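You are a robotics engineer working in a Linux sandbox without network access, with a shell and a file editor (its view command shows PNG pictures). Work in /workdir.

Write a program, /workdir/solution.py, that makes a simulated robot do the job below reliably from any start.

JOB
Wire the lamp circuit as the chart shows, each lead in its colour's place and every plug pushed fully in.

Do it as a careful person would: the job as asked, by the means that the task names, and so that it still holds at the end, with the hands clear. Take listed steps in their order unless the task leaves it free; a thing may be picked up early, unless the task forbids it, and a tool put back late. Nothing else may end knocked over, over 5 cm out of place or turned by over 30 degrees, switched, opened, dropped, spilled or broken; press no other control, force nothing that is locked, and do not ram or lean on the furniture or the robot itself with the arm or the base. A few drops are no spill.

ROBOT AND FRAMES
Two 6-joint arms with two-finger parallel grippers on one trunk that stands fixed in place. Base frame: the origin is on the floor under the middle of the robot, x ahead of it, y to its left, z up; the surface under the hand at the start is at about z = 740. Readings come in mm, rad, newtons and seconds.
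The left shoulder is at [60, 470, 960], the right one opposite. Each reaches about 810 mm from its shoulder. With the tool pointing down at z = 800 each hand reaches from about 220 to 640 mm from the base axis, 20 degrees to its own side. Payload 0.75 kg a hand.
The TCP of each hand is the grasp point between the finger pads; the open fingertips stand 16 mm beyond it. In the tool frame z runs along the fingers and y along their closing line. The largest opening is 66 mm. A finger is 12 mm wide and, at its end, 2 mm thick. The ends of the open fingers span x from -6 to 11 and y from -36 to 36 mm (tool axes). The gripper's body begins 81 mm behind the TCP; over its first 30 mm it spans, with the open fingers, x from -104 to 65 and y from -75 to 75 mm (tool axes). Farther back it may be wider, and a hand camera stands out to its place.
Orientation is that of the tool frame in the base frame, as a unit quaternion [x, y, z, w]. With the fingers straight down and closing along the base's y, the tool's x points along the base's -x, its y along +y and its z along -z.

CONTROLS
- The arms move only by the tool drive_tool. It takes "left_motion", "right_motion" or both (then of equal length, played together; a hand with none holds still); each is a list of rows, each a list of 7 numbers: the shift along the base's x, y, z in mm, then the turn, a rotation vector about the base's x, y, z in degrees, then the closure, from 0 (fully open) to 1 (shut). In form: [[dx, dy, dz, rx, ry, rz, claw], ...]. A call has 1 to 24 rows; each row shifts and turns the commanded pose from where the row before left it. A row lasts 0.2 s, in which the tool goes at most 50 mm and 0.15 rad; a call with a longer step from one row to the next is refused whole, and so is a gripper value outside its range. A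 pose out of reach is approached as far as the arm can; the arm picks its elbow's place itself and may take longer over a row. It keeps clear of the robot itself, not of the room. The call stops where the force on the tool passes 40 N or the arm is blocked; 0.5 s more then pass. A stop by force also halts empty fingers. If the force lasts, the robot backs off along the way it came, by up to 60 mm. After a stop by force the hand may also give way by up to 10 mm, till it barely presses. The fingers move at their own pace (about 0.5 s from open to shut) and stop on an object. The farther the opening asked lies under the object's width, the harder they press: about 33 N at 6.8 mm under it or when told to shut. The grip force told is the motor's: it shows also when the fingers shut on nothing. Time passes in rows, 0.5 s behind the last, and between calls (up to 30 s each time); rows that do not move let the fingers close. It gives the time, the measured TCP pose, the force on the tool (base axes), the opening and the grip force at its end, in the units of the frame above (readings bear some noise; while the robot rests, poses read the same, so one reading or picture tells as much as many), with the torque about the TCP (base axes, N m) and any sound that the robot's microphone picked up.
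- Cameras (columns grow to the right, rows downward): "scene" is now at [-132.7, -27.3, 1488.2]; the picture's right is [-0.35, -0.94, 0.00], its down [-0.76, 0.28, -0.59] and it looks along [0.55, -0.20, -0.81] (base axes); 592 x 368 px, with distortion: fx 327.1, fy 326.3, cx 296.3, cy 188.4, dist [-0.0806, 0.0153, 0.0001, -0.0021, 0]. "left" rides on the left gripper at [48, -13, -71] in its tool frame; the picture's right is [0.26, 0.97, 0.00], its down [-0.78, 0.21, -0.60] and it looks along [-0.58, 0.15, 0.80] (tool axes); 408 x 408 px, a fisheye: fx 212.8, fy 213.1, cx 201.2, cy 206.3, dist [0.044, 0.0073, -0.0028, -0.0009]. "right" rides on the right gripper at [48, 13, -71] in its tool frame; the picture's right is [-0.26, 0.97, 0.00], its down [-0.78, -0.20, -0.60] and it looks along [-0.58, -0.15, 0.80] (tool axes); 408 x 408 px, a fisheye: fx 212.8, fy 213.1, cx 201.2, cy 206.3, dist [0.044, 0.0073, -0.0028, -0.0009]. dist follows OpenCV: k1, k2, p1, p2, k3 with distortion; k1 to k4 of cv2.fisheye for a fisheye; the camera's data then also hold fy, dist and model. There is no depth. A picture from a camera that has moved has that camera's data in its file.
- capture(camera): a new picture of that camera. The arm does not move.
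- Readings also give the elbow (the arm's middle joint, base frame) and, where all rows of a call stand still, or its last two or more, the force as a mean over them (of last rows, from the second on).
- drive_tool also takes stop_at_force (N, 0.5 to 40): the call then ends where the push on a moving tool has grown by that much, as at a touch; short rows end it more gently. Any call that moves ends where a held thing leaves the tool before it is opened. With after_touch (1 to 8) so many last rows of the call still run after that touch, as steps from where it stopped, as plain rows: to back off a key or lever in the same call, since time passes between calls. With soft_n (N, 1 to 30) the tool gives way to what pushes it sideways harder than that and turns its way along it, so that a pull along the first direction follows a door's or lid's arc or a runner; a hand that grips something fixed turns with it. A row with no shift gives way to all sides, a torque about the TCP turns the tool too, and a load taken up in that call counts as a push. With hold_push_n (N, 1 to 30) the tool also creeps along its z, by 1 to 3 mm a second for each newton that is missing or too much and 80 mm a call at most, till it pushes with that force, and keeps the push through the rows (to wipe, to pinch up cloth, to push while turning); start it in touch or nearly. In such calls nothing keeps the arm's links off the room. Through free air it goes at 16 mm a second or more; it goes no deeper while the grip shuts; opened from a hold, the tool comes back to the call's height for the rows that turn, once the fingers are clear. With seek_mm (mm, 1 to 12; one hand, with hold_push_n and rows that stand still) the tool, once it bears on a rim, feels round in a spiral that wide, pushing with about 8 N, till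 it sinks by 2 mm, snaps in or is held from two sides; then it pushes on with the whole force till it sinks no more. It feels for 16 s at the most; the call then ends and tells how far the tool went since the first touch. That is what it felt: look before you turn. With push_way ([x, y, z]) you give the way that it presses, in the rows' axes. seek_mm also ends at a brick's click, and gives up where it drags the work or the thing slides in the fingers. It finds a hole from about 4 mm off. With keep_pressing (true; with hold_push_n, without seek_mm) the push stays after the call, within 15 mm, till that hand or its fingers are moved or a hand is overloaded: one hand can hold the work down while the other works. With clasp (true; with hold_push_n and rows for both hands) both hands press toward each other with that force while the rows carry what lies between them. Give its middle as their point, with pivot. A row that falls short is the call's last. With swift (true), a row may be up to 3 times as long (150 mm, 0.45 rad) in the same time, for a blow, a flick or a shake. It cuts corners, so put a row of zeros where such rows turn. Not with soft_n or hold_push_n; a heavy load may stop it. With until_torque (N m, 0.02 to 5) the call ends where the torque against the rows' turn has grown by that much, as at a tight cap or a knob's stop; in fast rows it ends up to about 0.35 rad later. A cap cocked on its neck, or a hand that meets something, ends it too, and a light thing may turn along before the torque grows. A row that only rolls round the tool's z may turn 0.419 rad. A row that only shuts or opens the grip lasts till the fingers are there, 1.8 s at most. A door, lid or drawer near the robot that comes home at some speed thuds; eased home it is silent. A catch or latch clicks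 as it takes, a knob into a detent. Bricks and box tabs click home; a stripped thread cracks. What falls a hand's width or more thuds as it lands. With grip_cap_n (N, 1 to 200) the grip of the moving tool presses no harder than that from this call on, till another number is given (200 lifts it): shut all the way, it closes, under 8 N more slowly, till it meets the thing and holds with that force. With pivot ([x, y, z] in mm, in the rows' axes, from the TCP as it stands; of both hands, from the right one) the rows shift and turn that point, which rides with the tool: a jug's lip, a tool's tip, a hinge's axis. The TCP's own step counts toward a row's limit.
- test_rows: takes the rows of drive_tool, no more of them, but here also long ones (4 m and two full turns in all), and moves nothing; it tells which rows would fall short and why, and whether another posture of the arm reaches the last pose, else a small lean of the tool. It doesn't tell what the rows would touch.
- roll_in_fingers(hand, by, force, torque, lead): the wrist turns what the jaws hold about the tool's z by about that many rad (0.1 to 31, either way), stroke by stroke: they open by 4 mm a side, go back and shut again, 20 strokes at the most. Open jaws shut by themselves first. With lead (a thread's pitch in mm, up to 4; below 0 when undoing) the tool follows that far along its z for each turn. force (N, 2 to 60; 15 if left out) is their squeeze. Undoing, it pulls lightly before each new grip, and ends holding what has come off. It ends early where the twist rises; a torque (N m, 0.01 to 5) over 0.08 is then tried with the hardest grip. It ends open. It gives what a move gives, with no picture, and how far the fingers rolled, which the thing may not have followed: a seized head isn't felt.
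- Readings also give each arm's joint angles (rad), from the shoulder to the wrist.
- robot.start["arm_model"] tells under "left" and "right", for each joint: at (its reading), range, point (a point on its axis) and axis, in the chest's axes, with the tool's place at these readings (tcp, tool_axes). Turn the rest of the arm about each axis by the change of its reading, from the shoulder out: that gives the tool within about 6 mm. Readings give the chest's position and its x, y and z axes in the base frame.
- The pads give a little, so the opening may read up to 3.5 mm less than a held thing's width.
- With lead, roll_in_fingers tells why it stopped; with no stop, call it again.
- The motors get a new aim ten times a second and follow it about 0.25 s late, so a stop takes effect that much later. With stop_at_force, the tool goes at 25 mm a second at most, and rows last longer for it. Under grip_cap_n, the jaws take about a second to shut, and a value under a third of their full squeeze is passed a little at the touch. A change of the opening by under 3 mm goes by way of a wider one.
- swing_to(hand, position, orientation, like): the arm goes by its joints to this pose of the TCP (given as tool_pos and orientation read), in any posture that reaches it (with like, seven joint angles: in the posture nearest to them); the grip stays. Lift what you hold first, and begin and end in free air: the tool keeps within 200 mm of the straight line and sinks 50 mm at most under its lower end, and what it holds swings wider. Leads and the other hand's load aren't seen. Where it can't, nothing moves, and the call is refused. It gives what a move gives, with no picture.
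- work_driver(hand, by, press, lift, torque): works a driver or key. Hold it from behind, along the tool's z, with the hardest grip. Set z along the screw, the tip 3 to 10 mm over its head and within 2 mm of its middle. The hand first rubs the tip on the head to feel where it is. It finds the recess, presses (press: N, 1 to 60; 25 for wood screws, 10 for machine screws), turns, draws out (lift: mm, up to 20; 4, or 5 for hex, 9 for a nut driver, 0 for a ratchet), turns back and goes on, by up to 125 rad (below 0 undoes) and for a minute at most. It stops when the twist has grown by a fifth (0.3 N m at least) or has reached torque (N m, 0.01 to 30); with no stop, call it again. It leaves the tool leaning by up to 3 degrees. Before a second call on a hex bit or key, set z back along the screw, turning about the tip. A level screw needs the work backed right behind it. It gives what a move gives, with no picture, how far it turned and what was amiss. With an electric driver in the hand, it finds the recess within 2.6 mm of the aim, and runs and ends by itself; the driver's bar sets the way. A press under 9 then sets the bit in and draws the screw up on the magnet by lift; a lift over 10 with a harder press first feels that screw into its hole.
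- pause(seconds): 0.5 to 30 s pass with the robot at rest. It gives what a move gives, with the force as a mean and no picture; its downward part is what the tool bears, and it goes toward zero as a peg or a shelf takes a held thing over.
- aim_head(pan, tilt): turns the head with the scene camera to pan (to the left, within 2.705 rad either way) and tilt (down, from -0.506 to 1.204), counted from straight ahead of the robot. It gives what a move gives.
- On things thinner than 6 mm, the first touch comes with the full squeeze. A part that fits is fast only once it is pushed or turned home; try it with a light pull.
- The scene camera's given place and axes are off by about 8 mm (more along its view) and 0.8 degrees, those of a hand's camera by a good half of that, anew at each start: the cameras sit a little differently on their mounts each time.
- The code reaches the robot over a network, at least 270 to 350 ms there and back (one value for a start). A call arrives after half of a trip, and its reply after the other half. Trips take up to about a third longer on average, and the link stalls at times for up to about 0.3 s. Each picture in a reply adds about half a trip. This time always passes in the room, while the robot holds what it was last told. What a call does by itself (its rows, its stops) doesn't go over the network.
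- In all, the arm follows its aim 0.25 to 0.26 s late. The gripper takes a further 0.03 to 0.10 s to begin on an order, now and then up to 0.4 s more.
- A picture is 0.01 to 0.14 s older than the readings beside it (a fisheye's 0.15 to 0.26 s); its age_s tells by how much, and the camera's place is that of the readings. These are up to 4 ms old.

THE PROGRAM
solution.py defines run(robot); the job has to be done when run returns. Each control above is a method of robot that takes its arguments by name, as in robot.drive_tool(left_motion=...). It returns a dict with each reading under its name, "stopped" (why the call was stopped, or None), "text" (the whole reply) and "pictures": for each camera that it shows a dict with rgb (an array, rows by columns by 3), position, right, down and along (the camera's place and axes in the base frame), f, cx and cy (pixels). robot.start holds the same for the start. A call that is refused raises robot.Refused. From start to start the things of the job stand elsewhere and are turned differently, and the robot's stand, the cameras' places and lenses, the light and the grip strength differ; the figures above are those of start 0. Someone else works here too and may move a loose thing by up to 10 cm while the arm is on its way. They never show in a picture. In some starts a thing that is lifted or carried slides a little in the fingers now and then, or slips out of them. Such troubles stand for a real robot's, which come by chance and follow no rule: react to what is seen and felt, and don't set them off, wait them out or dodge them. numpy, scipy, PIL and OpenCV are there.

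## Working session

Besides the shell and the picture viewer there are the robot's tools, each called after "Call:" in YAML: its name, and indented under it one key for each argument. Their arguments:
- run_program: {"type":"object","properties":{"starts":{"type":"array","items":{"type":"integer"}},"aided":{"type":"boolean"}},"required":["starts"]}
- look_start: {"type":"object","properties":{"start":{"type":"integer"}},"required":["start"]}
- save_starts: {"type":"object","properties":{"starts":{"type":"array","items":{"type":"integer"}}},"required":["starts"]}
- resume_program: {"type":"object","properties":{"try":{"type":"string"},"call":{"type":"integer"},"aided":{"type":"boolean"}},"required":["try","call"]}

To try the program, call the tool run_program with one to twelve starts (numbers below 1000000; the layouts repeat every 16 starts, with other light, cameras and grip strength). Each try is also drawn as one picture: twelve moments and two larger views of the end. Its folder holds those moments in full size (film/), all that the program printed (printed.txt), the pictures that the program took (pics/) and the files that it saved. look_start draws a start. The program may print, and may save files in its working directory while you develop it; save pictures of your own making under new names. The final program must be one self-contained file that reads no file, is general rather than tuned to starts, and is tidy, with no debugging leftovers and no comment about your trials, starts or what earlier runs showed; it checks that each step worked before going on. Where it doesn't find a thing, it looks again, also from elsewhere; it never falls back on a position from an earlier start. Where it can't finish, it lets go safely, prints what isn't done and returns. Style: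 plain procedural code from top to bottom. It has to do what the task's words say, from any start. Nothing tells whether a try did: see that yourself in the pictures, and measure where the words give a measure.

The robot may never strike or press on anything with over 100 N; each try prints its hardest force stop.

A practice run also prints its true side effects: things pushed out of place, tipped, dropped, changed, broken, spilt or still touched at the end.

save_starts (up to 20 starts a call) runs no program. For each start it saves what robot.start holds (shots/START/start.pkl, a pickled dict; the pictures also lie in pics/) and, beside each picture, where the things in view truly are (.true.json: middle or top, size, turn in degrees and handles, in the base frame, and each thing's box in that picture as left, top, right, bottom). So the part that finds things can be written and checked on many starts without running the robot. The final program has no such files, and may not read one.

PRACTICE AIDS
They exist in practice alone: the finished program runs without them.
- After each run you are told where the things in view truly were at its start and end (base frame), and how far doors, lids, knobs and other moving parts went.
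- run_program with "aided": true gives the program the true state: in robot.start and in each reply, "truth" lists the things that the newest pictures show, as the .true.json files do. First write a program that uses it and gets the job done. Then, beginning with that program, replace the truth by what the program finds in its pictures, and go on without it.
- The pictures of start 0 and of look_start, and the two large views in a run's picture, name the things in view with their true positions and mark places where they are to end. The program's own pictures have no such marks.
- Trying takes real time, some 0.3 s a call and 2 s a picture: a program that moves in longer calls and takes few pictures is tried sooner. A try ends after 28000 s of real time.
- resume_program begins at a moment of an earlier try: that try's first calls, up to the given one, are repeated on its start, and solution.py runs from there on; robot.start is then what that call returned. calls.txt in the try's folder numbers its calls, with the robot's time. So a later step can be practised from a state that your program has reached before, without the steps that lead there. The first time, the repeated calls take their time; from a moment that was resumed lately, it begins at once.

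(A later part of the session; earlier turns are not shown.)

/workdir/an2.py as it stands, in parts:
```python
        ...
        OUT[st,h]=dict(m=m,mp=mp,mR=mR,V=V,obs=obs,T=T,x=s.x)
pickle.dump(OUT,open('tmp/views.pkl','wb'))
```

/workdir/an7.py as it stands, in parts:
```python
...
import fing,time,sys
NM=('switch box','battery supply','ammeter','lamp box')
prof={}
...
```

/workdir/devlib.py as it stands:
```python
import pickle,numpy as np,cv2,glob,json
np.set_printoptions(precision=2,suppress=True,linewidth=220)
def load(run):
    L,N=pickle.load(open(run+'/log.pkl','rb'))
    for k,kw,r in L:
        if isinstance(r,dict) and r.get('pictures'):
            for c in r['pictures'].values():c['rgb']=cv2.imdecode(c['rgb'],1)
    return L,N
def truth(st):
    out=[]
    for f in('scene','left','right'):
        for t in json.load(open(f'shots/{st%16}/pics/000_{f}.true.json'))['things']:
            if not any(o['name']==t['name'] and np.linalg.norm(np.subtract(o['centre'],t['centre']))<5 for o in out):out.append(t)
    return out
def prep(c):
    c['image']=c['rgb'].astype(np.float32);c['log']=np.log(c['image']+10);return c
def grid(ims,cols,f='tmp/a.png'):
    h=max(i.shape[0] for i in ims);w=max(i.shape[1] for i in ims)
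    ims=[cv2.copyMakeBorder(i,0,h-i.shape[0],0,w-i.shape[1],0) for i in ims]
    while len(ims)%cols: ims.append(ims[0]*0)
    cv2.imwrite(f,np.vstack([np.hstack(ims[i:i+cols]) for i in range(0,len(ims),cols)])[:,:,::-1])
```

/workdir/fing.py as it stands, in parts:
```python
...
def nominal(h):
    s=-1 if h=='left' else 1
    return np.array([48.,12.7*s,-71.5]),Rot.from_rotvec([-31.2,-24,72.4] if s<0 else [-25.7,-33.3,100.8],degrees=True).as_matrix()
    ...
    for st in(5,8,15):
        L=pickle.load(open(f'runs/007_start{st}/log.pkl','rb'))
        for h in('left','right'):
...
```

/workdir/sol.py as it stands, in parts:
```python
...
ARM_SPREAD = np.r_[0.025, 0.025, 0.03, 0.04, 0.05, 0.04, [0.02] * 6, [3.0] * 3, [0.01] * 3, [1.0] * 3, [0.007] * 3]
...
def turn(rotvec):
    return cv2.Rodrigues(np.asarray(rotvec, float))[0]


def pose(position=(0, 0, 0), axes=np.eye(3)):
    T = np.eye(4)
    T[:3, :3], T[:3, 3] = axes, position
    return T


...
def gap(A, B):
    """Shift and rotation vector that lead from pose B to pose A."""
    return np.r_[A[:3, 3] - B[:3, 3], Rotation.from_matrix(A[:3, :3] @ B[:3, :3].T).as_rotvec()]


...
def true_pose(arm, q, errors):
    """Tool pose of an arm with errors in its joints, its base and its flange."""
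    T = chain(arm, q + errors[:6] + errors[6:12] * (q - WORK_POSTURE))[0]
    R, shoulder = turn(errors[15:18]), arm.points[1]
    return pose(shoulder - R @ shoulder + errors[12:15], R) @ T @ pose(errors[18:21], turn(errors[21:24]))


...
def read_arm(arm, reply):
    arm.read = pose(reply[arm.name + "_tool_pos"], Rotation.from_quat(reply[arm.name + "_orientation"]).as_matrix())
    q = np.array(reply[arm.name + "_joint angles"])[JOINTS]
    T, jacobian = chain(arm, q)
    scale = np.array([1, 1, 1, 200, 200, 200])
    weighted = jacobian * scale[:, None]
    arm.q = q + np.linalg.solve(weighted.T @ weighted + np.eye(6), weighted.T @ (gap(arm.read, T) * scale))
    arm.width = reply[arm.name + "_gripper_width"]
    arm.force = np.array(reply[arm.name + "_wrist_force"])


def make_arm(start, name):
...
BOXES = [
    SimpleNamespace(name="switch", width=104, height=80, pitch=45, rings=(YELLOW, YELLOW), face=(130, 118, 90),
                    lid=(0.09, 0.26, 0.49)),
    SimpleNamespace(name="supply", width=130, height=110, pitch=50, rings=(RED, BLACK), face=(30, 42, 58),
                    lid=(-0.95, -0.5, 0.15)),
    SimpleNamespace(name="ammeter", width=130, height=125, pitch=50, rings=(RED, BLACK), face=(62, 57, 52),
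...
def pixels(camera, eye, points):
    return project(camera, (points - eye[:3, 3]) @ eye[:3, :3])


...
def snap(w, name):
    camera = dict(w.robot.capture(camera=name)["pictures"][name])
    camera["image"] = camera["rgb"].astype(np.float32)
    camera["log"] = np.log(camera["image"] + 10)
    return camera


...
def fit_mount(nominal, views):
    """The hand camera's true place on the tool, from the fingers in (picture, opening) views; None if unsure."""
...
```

```bash
cd /workdir && cat > an8.py <<'EOF'
from devlib import *
from sol import *
import fing,lib0
OUT=pickle.load(open('tmp/views.pkl','rb'));NM=['switch box','battery supply','ammeter','lamp box']
D=[]
for (st,h),o in OUT.items():
    L=pickle.load(open(f'runs/007_start{st}/log.pkl','rb'));arm=make_arm(L[0][2],h)
    V=[(prep(L[i][2]['pictures'][h]),L[i-1][2][h+'_gripper_width']) for i in range(len(L)) if L[i][0]=='fing' and h in L[i][2].get('pictures',{})]
    arm.mount=fit_mount(pose(*fing.nominal(h)),[V[0],V[2]]);vs=[]
    for vi,(r,c,cmd,prev) in enumerate(o['V']):
        read_arm(arm,r);ob=[(NM.index(n),k,z) for (v,n,k),(z,sc) in o['obs'].items() if v==vi]
        T=true_pose(arm,arm.q,np.r_[o['x'],np.zeros(18)]);A=np.array([gap(true_pose(arm,arm.q,np.r_[o['x'],np.zeros(18)]+e*1e-5),T)/1e-5 for e in np.eye(24)]).T
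        if ob:vs.append((T,A,c,ob))
    D.append((st,arm,vs,o))
def f(x):
    g=x[:12];res=[];pri=[g*[0,0,0,0,0,1/3,1/3,1/3,1/1,1/1,1/1,1/1]*.3]
    for n,(st,arm,vs,o) in enumerate(D):
        e=x[48+24*n:72+24*n];pri.append(e*.3);bx=x[12+12*(n//2):24+12*(n//2)].reshape(4,3);pri.append(bx.ravel()*.7)
        for T,A,c,ob in vs:
            d=A@(e*ARM_SPREAD+np.r_[[0]*7,g[8]/100,g[9]/100,g[10]/100,g[11]/100,[0]*7,g[5:8],0,0,0]);eye=pose(T[:3,3]+d[:3],turn(d[3:])@T[:3,:3])@arm.mount
            for b,k,z in ob:
                t=o['T'][NM[b]];R=turn([0,0,np.radians(t['yaw']+90+bx[b,2])])
                res.append(pixels(c,eye,R@[-60+g[4],(.5-k)*(BOXES[b].pitch+g[int(b in(1,2))]),42+g[2+int(b in(1,2))]]+[t['centre'][0]+bx[b,0],t['centre'][1]+bx[b,1],740])-z)
    f.res=np.array(res);return np.concatenate(pri+[f.res.ravel()])
s=least_squares(f,np.zeros(48+24*6),max_nfev=4);f(s.x)
C=np.linalg.pinv(s.jac.T@s.jac)*.3**2
print('pitch small,big; height small,big; face; tool xyz; gain2345',s.x[:12],np.sqrt(np.diag(C))[:12],np.sqrt((f.res**2).mean()))
E=s.x[48:].reshape(6,24);print(np.round(E,1))
EOF
time python3 an8.py
```

```text
pitch small,big; height small,big; face; tool xyz; gain2345 [-1.06 -2.    0.   -0.    2.3   0.46  0.21 -0.45  0.28  0.15  0.14  0.34] [0.11 0.08 2.37 2.38 1.56 0.48 0.46 0.72 0.64 0.64 0.65 0.65] 0.18956177713184433
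[[-0.7  0.5 -1.  -0.1  0.2 -0.5  0.4  0.4 -0.1 -0.3  0.4  0.1 -2.  -0.2  0.2 -0.1  1.   0.3  0.1  0.4 -0.3  0.3 -0.9  0.1]
 [-0.3  0.2 -0.2  0.1  0.1 -0.2  0.1 -0.1 -0.   0.2 -0.   0.1  0.   0.4 -0.   0.4 -0.2 -0.1  0.6 -0.1 -0.2 -0.2 -0.1 -0. ]
 [-0.   0.5 -0.5 -0.   0.1 -0.   0.   0.1 -0.  -0.  -0.2 -0.   0.2  0.7  0.  -0.3 -0.2  0.  -0.2  0.3 -0.2 -0.6 -0.8  0. ]
 [-0.3  0.2 -0.6  0.   0.1 -0.3  0.1  0.2  0.3  0.2  0.3  0.  -0.6 -0.1  0.  -0.   0.4 -0.1 -0.1 -0.4  0.2 -0.  -0.1 -0.1]
 [-0.3  0.2 -0.7 -0.   0.1 -0.5 -0.  -0.1  0.1  0.   0.1  0.2 -0.5  0.7 -0.2  0.2  0.6  0.1  0.   0.4  0.2  0.2  0.   0.1]
 [-0.5  0.3 -0.7 -0.   0.1 -0.4  0.1  0.   0.1  0.2  0.1  0.4 -1.4  0.2  0.   0.1  0.8 -0.2 -0.2 -0.4  0.2  0.3 -0.8 -0.1]]
real	0m30.380s
user	0m28.911s
sys	0m2.096s
```

```bash
cd /workdir; ls; ls parts runs; wc -l parts/*; cat parts/a_core.py parts/a0_const.py
```

```text
an1.py
an2.py
an3.py
an4.py
an5.py
an6.py
an7.py
an8.py
devlib.py
exp_head.py
fing.py
fit0.py
lib0.py
mont.py
parts
pics
runs
shots
sol.py
solution.py
start0
tmp
parts:
a0_const.py
a_core.py
b_see.py
c_ring.py
dev.py
t_ctl.py

runs:
002_start1
003_start0
004_start5
005_start5
006_start5
007_start15
007_start5
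007_start8
008_start5
009_start5
010_start15
010_start5
011_start5
012_start0
012_start1
012_start11
012_start12
012_start13
012_start14
012_start2
012_start3
012_start4
012_start6
012_start7
012_start9
   17 parts/a0_const.py
  147 parts/a_core.py
  162 parts/b_see.py
  120 parts/c_ring.py
   27 parts/dev.py
   11 parts/t_ctl.py
  484 total
from types import SimpleNamespace

import cv2
import numpy as np
from scipy.ndimage import gaussian_filter1d
from scipy.optimize import least_squares
from scipy.spatial.transform import Rotation

JOINTS = [0, 1, 3, 4, 5, 6]
FRICTION_BAND = np.array([3.0, 11.0, 6.0, 1.5, 1.5, 3.0]) / 1000
SAG = np.array([0.0, 10.0, -22.0, 0.0, 8.0, 0.0]) / 1000
ARM_SPREAD = np.r_[0.025, 0.025, 0.03, 0.04, 0.05, 0.04, [0.02] * 6, [3.0] * 3, [0.01] * 3, [1.0] * 3, [0.007] * 3]
WORK_POSTURE = np.array([0.8, 0.4, 1.7, -0.2, 0.8, 1.0])


def turn(rotvec):
    return cv2.Rodrigues(np.asarray(rotvec, float))[0]


def pose(position=(0, 0, 0), axes=np.eye(3)):
    T = np.eye(4)
    T[:3, :3], T[:3, 3] = axes, position
    return T


def carry(T, points):
    return np.asarray(points, float) @ T[:3, :3].T + T[:3, 3]


def gap(A, B):
    """Shift and rotation vector that lead from pose B to pose A."""
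    return np.r_[A[:3, 3] - B[:3, 3], Rotation.from_matrix(A[:3, :3] @ B[:3, :3].T).as_rotvec()]


def hand_axes(heading, tilt):
    """Fingers down, leaning by tilt towards the heading (both in degrees)."""
    return turn([0, 0, np.radians(heading)]) @ turn([0, np.radians(180 - tilt), 0])


def chain(arm, q):
    """Tool pose and Jacobian of the ideal arm."""
    T, axes, points = np.eye(4), [], []
    for axis, point, angle in zip(arm.axes, arm.points, q - arm.home):
        axes.append(T[:3, :3] @ axis)
        points.append(carry(T, point))
        R = turn(axis * angle)
        T = T @ pose(point - R @ point, R)
    T = T @ arm.tool
    return T, np.vstack([np.cross(axes, T[:3, 3] - points).T, np.transpose(axes)])


def true_pose(arm, q, errors):
    """Tool pose of an arm with errors in its joints, its base and its flange."""
    T = chain(arm, q + errors[:6] + errors[6:12] * (q - WORK_POSTURE))[0]
    R, shoulder = turn(errors[15:18]), arm.points[1]
    return pose(shoulder - R @ shoulder + errors[12:15], R) @ T @ pose(errors[18:21], turn(errors[21:24]))


def joints_for(arm, goal, q, errors=np.zeros(24)):
    """Joint readings near q at which the tool is at the goal, or None."""
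    for _ in range(30):
        miss = gap(goal, true_pose(arm, q, errors))
        if np.abs(miss[:3]).max() < 0.005 and np.abs(miss[3:]).max() < 2e-5:
            return q
        step = np.linalg.lstsq(chain(arm, q + errors[:6])[1], miss, rcond=None)[0]
        q = q + step * min(1, 0.4 / np.abs(step).max())
    return None


def read_arm(arm, reply):
    arm.read = pose(reply[arm.name + "_tool_pos"], Rotation.from_quat(reply[arm.name + "_orientation"]).as_matrix())
    q = np.array(reply[arm.name + "_joint angles"])[JOINTS]
    T, jacobian = chain(arm, q)
    scale = np.array([1, 1, 1, 200, 200, 200])
    weighted = jacobian * scale[:, None]
    arm.q = q + np.linalg.solve(weighted.T @ weighted + np.eye(6), weighted.T @ (gap(arm.read, T) * scale))
    arm.width = reply[arm.name + "_gripper_width"]
    arm.force = np.array(reply[arm.name + "_wrist_force"])


def make_arm(start, name):
    model, chest = start["arm_model"][name], np.array(start["chest position"])
    axes = np.array(model["axis"])[JOINTS]
    arm = SimpleNamespace(
        name=name, side=1 if name == "left" else -1, closure=0.0,
        axes=axes / np.linalg.norm(axes, axis=1)[:, None], points=np.array(model["point"])[JOINTS] + chest,
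        home=np.array(model["at"])[JOINTS], limits=np.array(model["range"])[JOINTS],
        tool=pose(chest + model["tcp"], Rotation.from_matrix(np.transpose(model["tool_axes"])).as_matrix()),
        errors=np.zeros(24), sag=SAG.copy(), band=FRICTION_BAND.copy(), way=np.zeros(6))
    read_arm(arm, start)
    arm.aim, arm.lag = arm.read, np.zeros(6)
    return arm


def tool(arm):
    return true_pose(arm, arm.q, arm.errors)


def drive(w, arm, aims, closure=None, step=35, rest=0):
    """Lead the commanded pose through the aims; tells whether the call ran to its end."""
    arm.closure = arm.closure if closure is None else closure
    rows = []
    for aim in aims:
        d = gap(aim, arm.aim)
        n = int(max(np.linalg.norm(d[:3]) / step, np.linalg.norm(d[3:]) / 0.12)) + 1
        rows += [np.r_[d[:3] / n, np.degrees(d[3:] / n), arm.closure].tolist()] * n
        arm.aim = aim
    rows += [[0, 0, 0, 0, 0, 0, arm.closure]] * rest
    for first in range(0, len(rows), 24):
        reply = w.robot.drive_tool(**{arm.name + "_motion": rows[first:first + 24]})
        read_arm(arm, reply)
        if reply["stopped"]:
            arm.aim = arm.read
            break
    aimed = joints_for(arm, arm.aim, arm.q)
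    arm.lag = arm.sag.copy() if aimed is None else aimed - arm.q
    return not reply["stopped"]


def nudge(w, arm, goal, learn=True, **options):
    """A short move in which each joint is led through its friction band."""
    before = arm.q
    wanted = joints_for(arm, goal, before, arm.errors) - before
    way = np.sign(wanted) * (np.abs(wanted) > 0.0007)
    lag = np.where(way != 0, arm.sag + way * arm.band, arm.lag)
    done = drive(w, arm, [chain(arm, before + wanted + lag)[0]], **options)
    if learn and done:
        went = (arm.q - before) * way > 0.001
        excess = np.where(went, arm.lag - lag, np.where(way != 0, arm.lag - lag + way * 0.001, 0))
        turned = way * arm.way < 0
        arm.sag += np.where(turned, 0.5, 0.8) * excess
        arm.band = np.clip(arm.band + np.where(turned, 0.3, 0) * excess * way, FRICTION_BAND / 3, FRICTION_BAND * 2.5)
        arm.way = np.where(went, way, arm.way)
    return done


def travel(w, arm, goals, **options):
    q, aims = arm.q, []
    for goal in goals:
        q, last = joints_for(arm, goal, q, arm.errors), q
        way = np.clip((q - last) / 0.01, -1, 1)
        aims.append(chain(arm, q + arm.sag + way * arm.band)[0])
    done = drive(w, arm, aims, **options)
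    if done:
        arm.way = np.round(way)
        arm.sag = np.where(arm.way != 0, arm.lag - arm.way * arm.band, arm.sag)
    return done

TABLE = 740.0
SOCKET_HEIGHT = 42.0
RED, BLACK, YELLOW, BLUE = (125, 25, 15), (22, 19, 15), (150, 110, 12), (30, 55, 105)
BOXES = [
    SimpleNamespace(name="switch", width=104, height=80, pitch=45, rings=(YELLOW, YELLOW), face=(130, 118, 90),
                    lid=(0.09, 0.26, 0.49)),
    SimpleNamespace(name="supply", width=130, height=110, pitch=50, rings=(RED, BLACK), face=(30, 42, 58),
                    lid=(-0.95, -0.5, 0.15)),
    SimpleNamespace(name="ammeter", width=130, height=125, pitch=50, rings=(RED, BLACK), face=(62, 57, 52),
                    lid=(-0.14, 0.08, 0.44)),
    SimpleNamespace(name="lamp", width=104, height=80, pitch=45, rings=(BLUE, BLUE), face=(34, 58, 32),
                    lid=(-0.72, -0.13, -0.09))]
BOX_DEPTH = 120.0
RING_RADII = [2.2, 3.0, 7.7, 8.2]
SOCKETS = [(box, right) for box in range(4) for right in (0, 1)]
JOINT_DROOP = [0, -0.012, 0.02, 0, -0.03, 0]
```

```bash
cd /workdir; cat parts/b_see.py parts/c_ring.py parts/dev.py devlib.py
```

```text
def project(camera, points):
    """Pixels of points given in the camera's axes."""
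    x, y, z = np.moveaxis(points, -1, 0)
    k = camera["dist"]
    if camera["model"] == "fisheye":
        r = np.hypot(x, y) + 1e-9
        t = np.arctan2(r, z)
        s = t * np.polyval([k[3], k[2], k[1], k[0], 1], t * t) / r
        u, v = x * s, y * s
    else:
        a, b = x / z, y / z
        r2 = a * a + b * b
        s = np.polyval([k[4], k[1], k[0], 1], r2)
        u = a * s + 2 * k[2] * a * b + k[3] * (r2 + 2 * a * a)
        v = b * s + k[2] * (r2 + 2 * b * b) + 2 * k[3] * a * b
    return np.stack([camera["f"] * u + camera["cx"], camera["fy"] * v + camera["cy"]], -1)


def pixels(camera, eye, points):
    return project(camera, (points - eye[:3, 3]) @ eye[:3, :3])


def sample(image, uv):
    uv = uv.astype(np.float32)
    return cv2.remap(image, uv[..., 0], uv[..., 1], cv2.INTER_LINEAR)


def snap(w, name):
    camera = dict(w.robot.capture(camera=name)["pictures"][name])
    camera["image"] = camera["rgb"].astype(np.float32)
    camera["log"] = np.log(camera["image"] + 10)
    return camera


def table_grid(xs, ys, z):
    x, y = np.meshgrid(xs, ys, indexing="ij")
    return np.stack([x, y, np.full(x.shape, z)], -1)


def find_boxes(camera):
    """Middles of the boxes, from the colours of their lids in a scene picture; None if one is missing."""
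    eye = pose(camera["position"], np.transpose([camera["right"], camera["down"], camera["along"]]))
    table = sample(camera["log"], pixels(camera, eye, table_grid(np.arange(280, 420, 5), np.arange(-200, 200, 5), TABLE)))
    wood = np.median(table, (0, 1))
    middles = []
    for box in BOXES:
        grid = table_grid(np.arange(300, 780, 2), np.arange(-600, 600, 2), TABLE + box.height)
        d = sample(camera["log"], pixels(camera, eye, grid)) - wood - np.float32(box.lid)
        light = d.mean(2, keepdims=True)
        like = np.exp(-((d - light) ** 2).sum(2) / 0.1 ** 2 - (light[..., 0] / 0.22) ** 2)
        across = box.width // 2 | 1
        inner, outer = cv2.blur(like, (across, 61)), cv2.blur(like, (across + 16, 77))
        score = 2 * inner - outer * (across + 16) * 77 / (across * 61)
        best = np.unravel_index(score.argmax(), score.shape)
        if score[best] < 0.3:
            return None
        middles.append(grid[best][:2])
    return np.array(middles)


def finger_point(width, side, depth, front, outer):
    """A point on one of a finger's long edges, so far behind its end, in the tool frame."""
    x = -(2.1 + 0.354 * depth) if front else 7.5 + 0.197 * depth
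    y = 1.59 + 0.435 * depth if outer else min(0.09 + 0.092 * depth, 4.0)
    return np.array([x, side * (width / 2 + y), 16 - depth])


def finger_outline(width, mount):
    """Points on the fingers' outline, its direction there, and points inside it."""
    points, ways, insides = [], [], []
    for side in (1, -1):
        edges = [((2, False, True), (22, False, True), 14)]
        if side * mount[1, 3] < width / 2:
            edges += [((2, True, False), (32, True, False), 14), ((0, True, False), (0, False, False), 5)]
        else:
            edges += [((2, False, False), (22, False, False), 14)]
        for a, b, n in edges:
            a, b = finger_point(width, side, *a), finger_point(width, side, *b)
            points += list(np.linspace(a, b, n))
            ways += [(b - a) / np.linalg.norm(b - a)] * n
            insides += [[1.8, side * (width / 2 + 2.5), 6]] * n
    return np.array(points), np.array(ways), np.array(insides)


def outline_pixels(camera, eye, outline):
    """Pixels of an outline and its outward normals there."""
    points, ways, insides = outline
    uv = pixels(camera, eye, points)
    normals = (pixels(camera, eye, points + ways) - uv)[:, ::-1] * [-1, 1]
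    normals /= np.linalg.norm(normals, axis=1)[:, None]
    return uv, normals * np.sign(((uv - pixels(camera, eye, insides)) * normals).sum(1))[:, None]


def trace_edges(image, uv, normals, reach, least):
    """The steepest rise of the image along each normal, and whether it is a clear one."""
    along = np.arange(-reach - 2, reach + 2.01, 0.25)
    profile = sample(image, uv[:, None] + along[None, :, None] * normals[:, None])
    slope = gaussian_filter1d(profile, 3, axis=1, order=1) * 4
    i, j = np.arange(len(uv)), slope[:, 8:-8].argmax(1) + 8
    a, b, c = slope[i, j - 1], slope[i, j], slope[i, j + 1]
    clear = (b >= a) & (b >= c) & (b > least)
    shift = along[j] + 0.125 * (a - c) / np.minimum(a - 2 * b + c, -1e-6)
    return uv + normals * (shift * clear)[:, None], clear


def robust(e):
    return np.sign(e) * np.sqrt(np.log1p(e * e))


def fit_mount(nominal, views):
    """The hand camera's true place on the tool, from the fingers in (picture, opening) views; None if unsure."""
    def mount(v):
        return pose(nominal[:3, 3] + v[:3], turn(v[3:]) @ nominal[:3, :3])

    span = np.arange(-12, 12.1, 0.8)
    shifts = np.stack(np.meshgrid(span, span, np.arange(-16, 16.1, 2)), -1).reshape(-1, 3) @ nominal[:3, :3].T
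    camera, width = views[0]
    outline = finger_outline(width, nominal)
    normals = outline_pixels(camera, nominal, outline)[1]
    smooth = cv2.GaussianBlur(camera["log"].mean(2), (0, 0), 1.5)
    slopes = np.dstack([cv2.Sobel(smooth, -1, 1, 0), cv2.Sobel(smooth, -1, 0, 1)]) / 8
    rise = (sample(slopes, pixels(camera, nominal, outline[0] - shifts[:, None])) * normals).sum(2)
    v = np.r_[shifts[np.minimum(rise, 0.15).mean(1).argmax()], 0, 0, 0]
    for reach in (4, 3, 2):
        found = []
        for camera, width in views:
            outline = finger_outline(width, mount(v))
            uv, normals = outline_pixels(camera, mount(v), outline)
            edge, clear = trace_edges(camera["image"].mean(2), uv, normals, reach, 6)
            found.append((camera, outline[0][clear], edge[clear], normals[clear], clear.mean()))

        def misfit(v):
            return np.concatenate([((pixels(c, mount(v), p) - e) * n).sum(1) for c, p, e, n, _ in found])

        v = least_squares(lambda v: np.r_[robust(misfit(v) / 0.5), v[:3] / 6, v[3:] / 0.006], v, x_scale="jac").x
    sure = min(f[4] for f in found) > 0.6 and np.median(np.abs(misfit(v))) < 0.4
    return mount(v) if sure else None


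def cover(mask, camera, eye, corners):
    """Blank what a convex body with these corners hides."""
    corners = np.asarray(corners, float)
    lines = corners[:, None, None] + np.linspace(0, 1, 7)[:, None] * (corners[None] - corners[:, None])[:, :, None]
    for line in pixels(camera, eye, lines):
        hull = cv2.convexHull(np.round(line.reshape(-1, 2) * 8).astype(np.int32))
        cv2.fillConvexPoly(mask, hull, 0, shift=3)


def free_view(camera, mount, width):
    """1 where the hand camera sees past the gripper."""
    rows, columns = camera["image"].shape[:2]
    mask = np.zeros((rows, columns), np.uint8)
    cv2.circle(mask, (int(camera["cx"]), int(camera["cy"])), 232, 1, -1)
    for side in (1, -1):
        for depths, bulge in (((0, 45), 0), ((45, 70), 45), ((70, 95), 60)):
            corners = [finger_point(width, side, d, front, outer) + np.array([0, side, 0]) * bulge * outer * (d > 45)
                       for d in depths for front in (True, False) for outer in (True, False)]
            cover(mask, camera, mount, corners)
    mask[rows - 25:] = 0
    return cv2.erode(mask, np.ones((5, 5), np.uint8), borderValue=0).astype(np.float32)


def socket_pose(state, socket):
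    """Frame of socket (box, 0 for left or 1 for right): at its mouth, x into the box."""
    box, right = socket
    x, y, yaw = state[48 + 3 * box:51 + 3 * box]
    R = turn([0, 0, yaw])
    return pose(R @ [-BOX_DEPTH / 2, (0.5 - right) * BOXES[box].pitch, SOCKET_HEIGHT] + [x, y, TABLE], R)


def start_estimate(w, middles):
    """One Kalman state for both arms' errors and the boxes' places."""
    w.state = np.r_[np.zeros(48), np.c_[middles, np.zeros(4)].ravel()]
    w.spread = np.diag(np.r_[ARM_SPREAD, ARM_SPREAD, [5, 5, 0.06] * 4] ** 2)
    w.spread[48:, 48:] += np.kron(np.ones((4, 4)), np.diag([20.0, 14.0, 0.0]) ** 2)
    for first, arm in zip((0, 24), w.arms):
        arm.part = slice(first, first + 24)
        arm.errors = w.state[arm.part]
        arm.errors[:6] = JOINT_DROOP
        arm.seen_at = arm.q


def loosen_box(w, box, shift, yaw):
    part = slice(48 + 3 * box, 51 + 3 * box)
    w.spread[part, part] += np.diag([shift, shift, yaw]) ** 2


def ring_template(face, colour, scale, blur):
    n = 2 * int(10.5 * scale) + 1
    span = (np.arange(4 * n) - (4 * n - 1) / 2) / 4 / scale
    zone = np.searchsorted(RING_RADII, np.hypot(*np.meshgrid(span, span)))
    fine = np.float32([(30, 22, 15), (85, 75, 60), colour, (125, 115, 95), face])[zone]
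    return cv2.GaussianBlur(cv2.resize(fine, (n, n), interpolation=cv2.INTER_AREA), (0, 0), blur * scale)


def masked_match(image, weight, template):
    """Normalised correlation over the weighted pixels, and the share of the template that they cover."""
    def slide(a, b):
        return cv2.matchTemplate(np.ascontiguousarray(a, np.float32), np.ascontiguousarray(b, np.float32), cv2.TM_CCORR)

    span = np.linspace(-1, 1, len(template))
    disc = np.float32(np.hypot(*np.meshgrid(span, span)) <= 1.05)
    count = slide(weight, disc) + 1e-3
    both, first, second = 0, 0, 0
    for a, b in zip(np.moveaxis(image - image.mean((0, 1)), 2, 0), np.moveaxis(template - template.mean((0, 1)), 2, 0)):
        sum_a, sum_b = slide(weight * a, disc), slide(weight, disc * b)
        both += slide(weight * a, disc * b) - sum_a * sum_b / count
        first += slide(weight * a * a, disc) - sum_a ** 2 / count
        second += slide(weight, disc * b * b) - sum_b ** 2 / count
    return both / np.sqrt(np.maximum(first * second, 1e4)), count / disc.sum()


def find_ring(camera, eye, mask, frame, socket, reach):
    """Pixel of a socket's ring within reach (mm) of the frame, with the match's quality; None if not there."""
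    box = BOXES[socket[0]]
    scale, least = (1.5, 0.9) if reach > 12 else (3, 0.3 if reach < 5 else 0.6)
    span = np.arange(-int((12 + reach) * scale), int((12 + reach) * scale) + 1) / scale
    y, z = np.meshgrid(span, span)
    uv = pixels(camera, eye, carry(frame, np.stack([0 * y, y, z], -1)))
    patch, weight = sample(camera["image"], uv), sample(mask, uv)
    blur = 0.9 * np.linalg.norm(frame[:3, 3] - eye[:3, 3]) / camera["f"]
    best = None
    for size in (0.8, 0.9, 1, 1.1, 1.22) if reach > 12 else (1,):
        template = ring_template(box.face, box.rings[socket[1]], scale * size, blur)
        score, share = masked_match(patch, weight, template)
        i, j = np.unravel_index(np.where(share > least, score, -1)[1:-1, 1:-1].argmax(), np.subtract(score.shape, 2))
        around = score[i:i + 3, j:j + 3]
        if around[1, 1] < around.max() or share[i + 1, j + 1] <= least or around[1, 1] < (best[1] if best else 0.75):
            continue
        slope = np.array([around[1, 2] - around[1, 0], around[2, 1] - around[0, 1]]) / 2
        twist = (around[2, 2] + around[0, 0] - around[0, 2] - around[2, 0]) / 4
        bend = np.array([[around[1] @ [1, -2, 1], twist], [twist, around[:, 1] @ [1, -2, 1]]])
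        spot = span[np.array([j, i]) + 1 + len(template) // 2] - np.clip(np.linalg.solve(bend, slope), -1, 1) / scale
        best = pixels(camera, eye, carry(frame, np.r_[0, spot])), around[1, 1], share[i + 1, j + 1]
    return best


def sight_model(w, arm, camera, socket):
    """Where the estimate puts a socket in the picture, and how that changes with the state."""
    def predict(state):
        return pixels(camera, true_pose(arm, arm.q, state[arm.part]) @ arm.mount, socket_pose(state, socket)[:3, 3])

    uv, slopes = predict(w.state), np.zeros((2, len(w.state)))
    for i in np.r_[arm.part, 48 + 3 * socket[0]:51 + 3 * socket[0]]:
        slopes[:, i] = (predict(w.state + 1e-4 * (np.arange(len(w.state)) == i)) - uv) / 1e-4
    return uv, slopes


def sight_sockets(w, arm, camera, mask, sockets):
    """Correct the estimate by the rings in a hand's picture; gives the sockets that were seen."""
    joints = np.arange(arm.part.start, arm.part.start + 6)
    w.spread[joints, joints] += (0.0004 + 0.004 * np.minimum(np.abs(arm.q - arm.seen_at), 0.3)) ** 2
    arm.seen_at = arm.q
    seen = []
    for socket in sorted(sockets, key=lambda s: BOXES[s[0]].rings[s[1]] != RED):
        eye, frame = tool(arm) @ arm.mount, socket_pose(w.state, socket)
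        ray = frame[:3, 3] - eye[:3, 3]
        distance = np.linalg.norm(ray)
        if distance > 300 or ray @ frame[:3, 0] < 0.55 * distance or ray @ eye[:3, 2] < 0.5 * distance:
            continue
        uv, slopes = sight_model(w, arm, camera, socket)
        doubt = slopes @ w.spread @ slopes.T
        reach = 2 + 3.5 * np.sqrt(np.linalg.eigvalsh(doubt)[1]) * distance / camera["f"]
        box = BOXES[socket[0]]
        if reach > 30 and box.rings[socket[1]] != RED:
            continue
        ring = find_ring(camera, eye, mask, frame, socket, min(reach, 75))
        if ring is None:
            continue
        noise = np.eye(2) * ((0.2 + 1.5 * max(0, 0.92 - ring[1])) / ring[2] + 0.01 * reach) ** 2
        if (ring[0] - uv) @ np.linalg.solve(doubt + noise + np.eye(2) * 0.25, ring[0] - uv) > 20:
            continue
        before = w.state.copy()
        for _ in range(3 if reach > 8 else 1):
            uv, slopes = sight_model(w, arm, camera, socket)
            gain = w.spread @ slopes.T @ np.linalg.inv(slopes @ w.spread @ slopes.T + noise)
            w.state[:] = before + gain @ (ring[0] - uv + slopes @ (w.state - before))
        w.spread -= gain @ slopes @ w.spread
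        seen.append(socket)
    return seen


import pickle as _pickle, traceback as _tb, time as _time
LOG = []
def _pack(r):
    r = dict(r)
    if r.get('pictures'):
        r['pictures'] = {k: dict(c, rgb=cv2.imencode('.png', c['rgb'])[1]) for k, c in r['pictures'].items()}
    return r
class _Rec:
    def __init__(s, robot):
        s.r = robot; s.start = robot.start; s.Refused = robot.Refused; LOG.append(('start', {}, _pack(robot.start)))
    def __getattr__(s, name):
        def call(**kw):
            try: r = getattr(s.r, name)(**kw)
            except s.Refused as e:
                LOG.append((name, kw, str(e))); raise
            LOG.append((name, kw, _pack(r))); return r
        return call
NOTES = []
def note(tag, **kw): NOTES.append((len(LOG) - 1, tag, kw))
_run = run
def run(robot):
    t = _time.process_time()
    try: _run(_Rec(robot))
    except Exception: print(_tb.format_exc()[-900:])
    _pickle.dump((LOG, NOTES), open('log.pkl', 'wb')); print('cpu', round(_time.process_time() - t))
import pickle,numpy as np,cv2,glob,json
np.set_printoptions(precision=2,suppress=True,linewidth=220)
def load(run):
    L,N=pickle.load(open(run+'/log.pkl','rb'))
    for k,kw,r in L:
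        if isinstance(r,dict) and r.get('pictures'):
            for c in r['pictures'].values():c['rgb']=cv2.imdecode(c['rgb'],1)
    return L,N
def truth(st):
    out=[]
    for f in('scene','left','right'):
        for t in json.load(open(f'shots/{st%16}/pics/000_{f}.true.json'))['things']:
            if not any(o['name']==t['name'] and np.linalg.norm(np.subtract(o['centre'],t['centre']))<5 for o in out):out.append(t)
    return out
def prep(c):
    c['image']=c['rgb'].astype(np.float32);c['log']=np.log(c['image']+10);return c
def grid(ims,cols,f='tmp/a.png'):
    h=max(i.shape[0] for i in ims);w=max(i.shape[1] for i in ims)
    ims=[cv2.copyMakeBorder(i,0,h-i.shape[0],0,w-i.shape[1],0) for i in ims]
    while len(ims)%cols: ims.append(ims[0]*0)
    cv2.imwrite(f,np.vstack([np.hstack(ims[i:i+cols]) for i in range(0,len(ims),cols)])[:,:,::-1])
```

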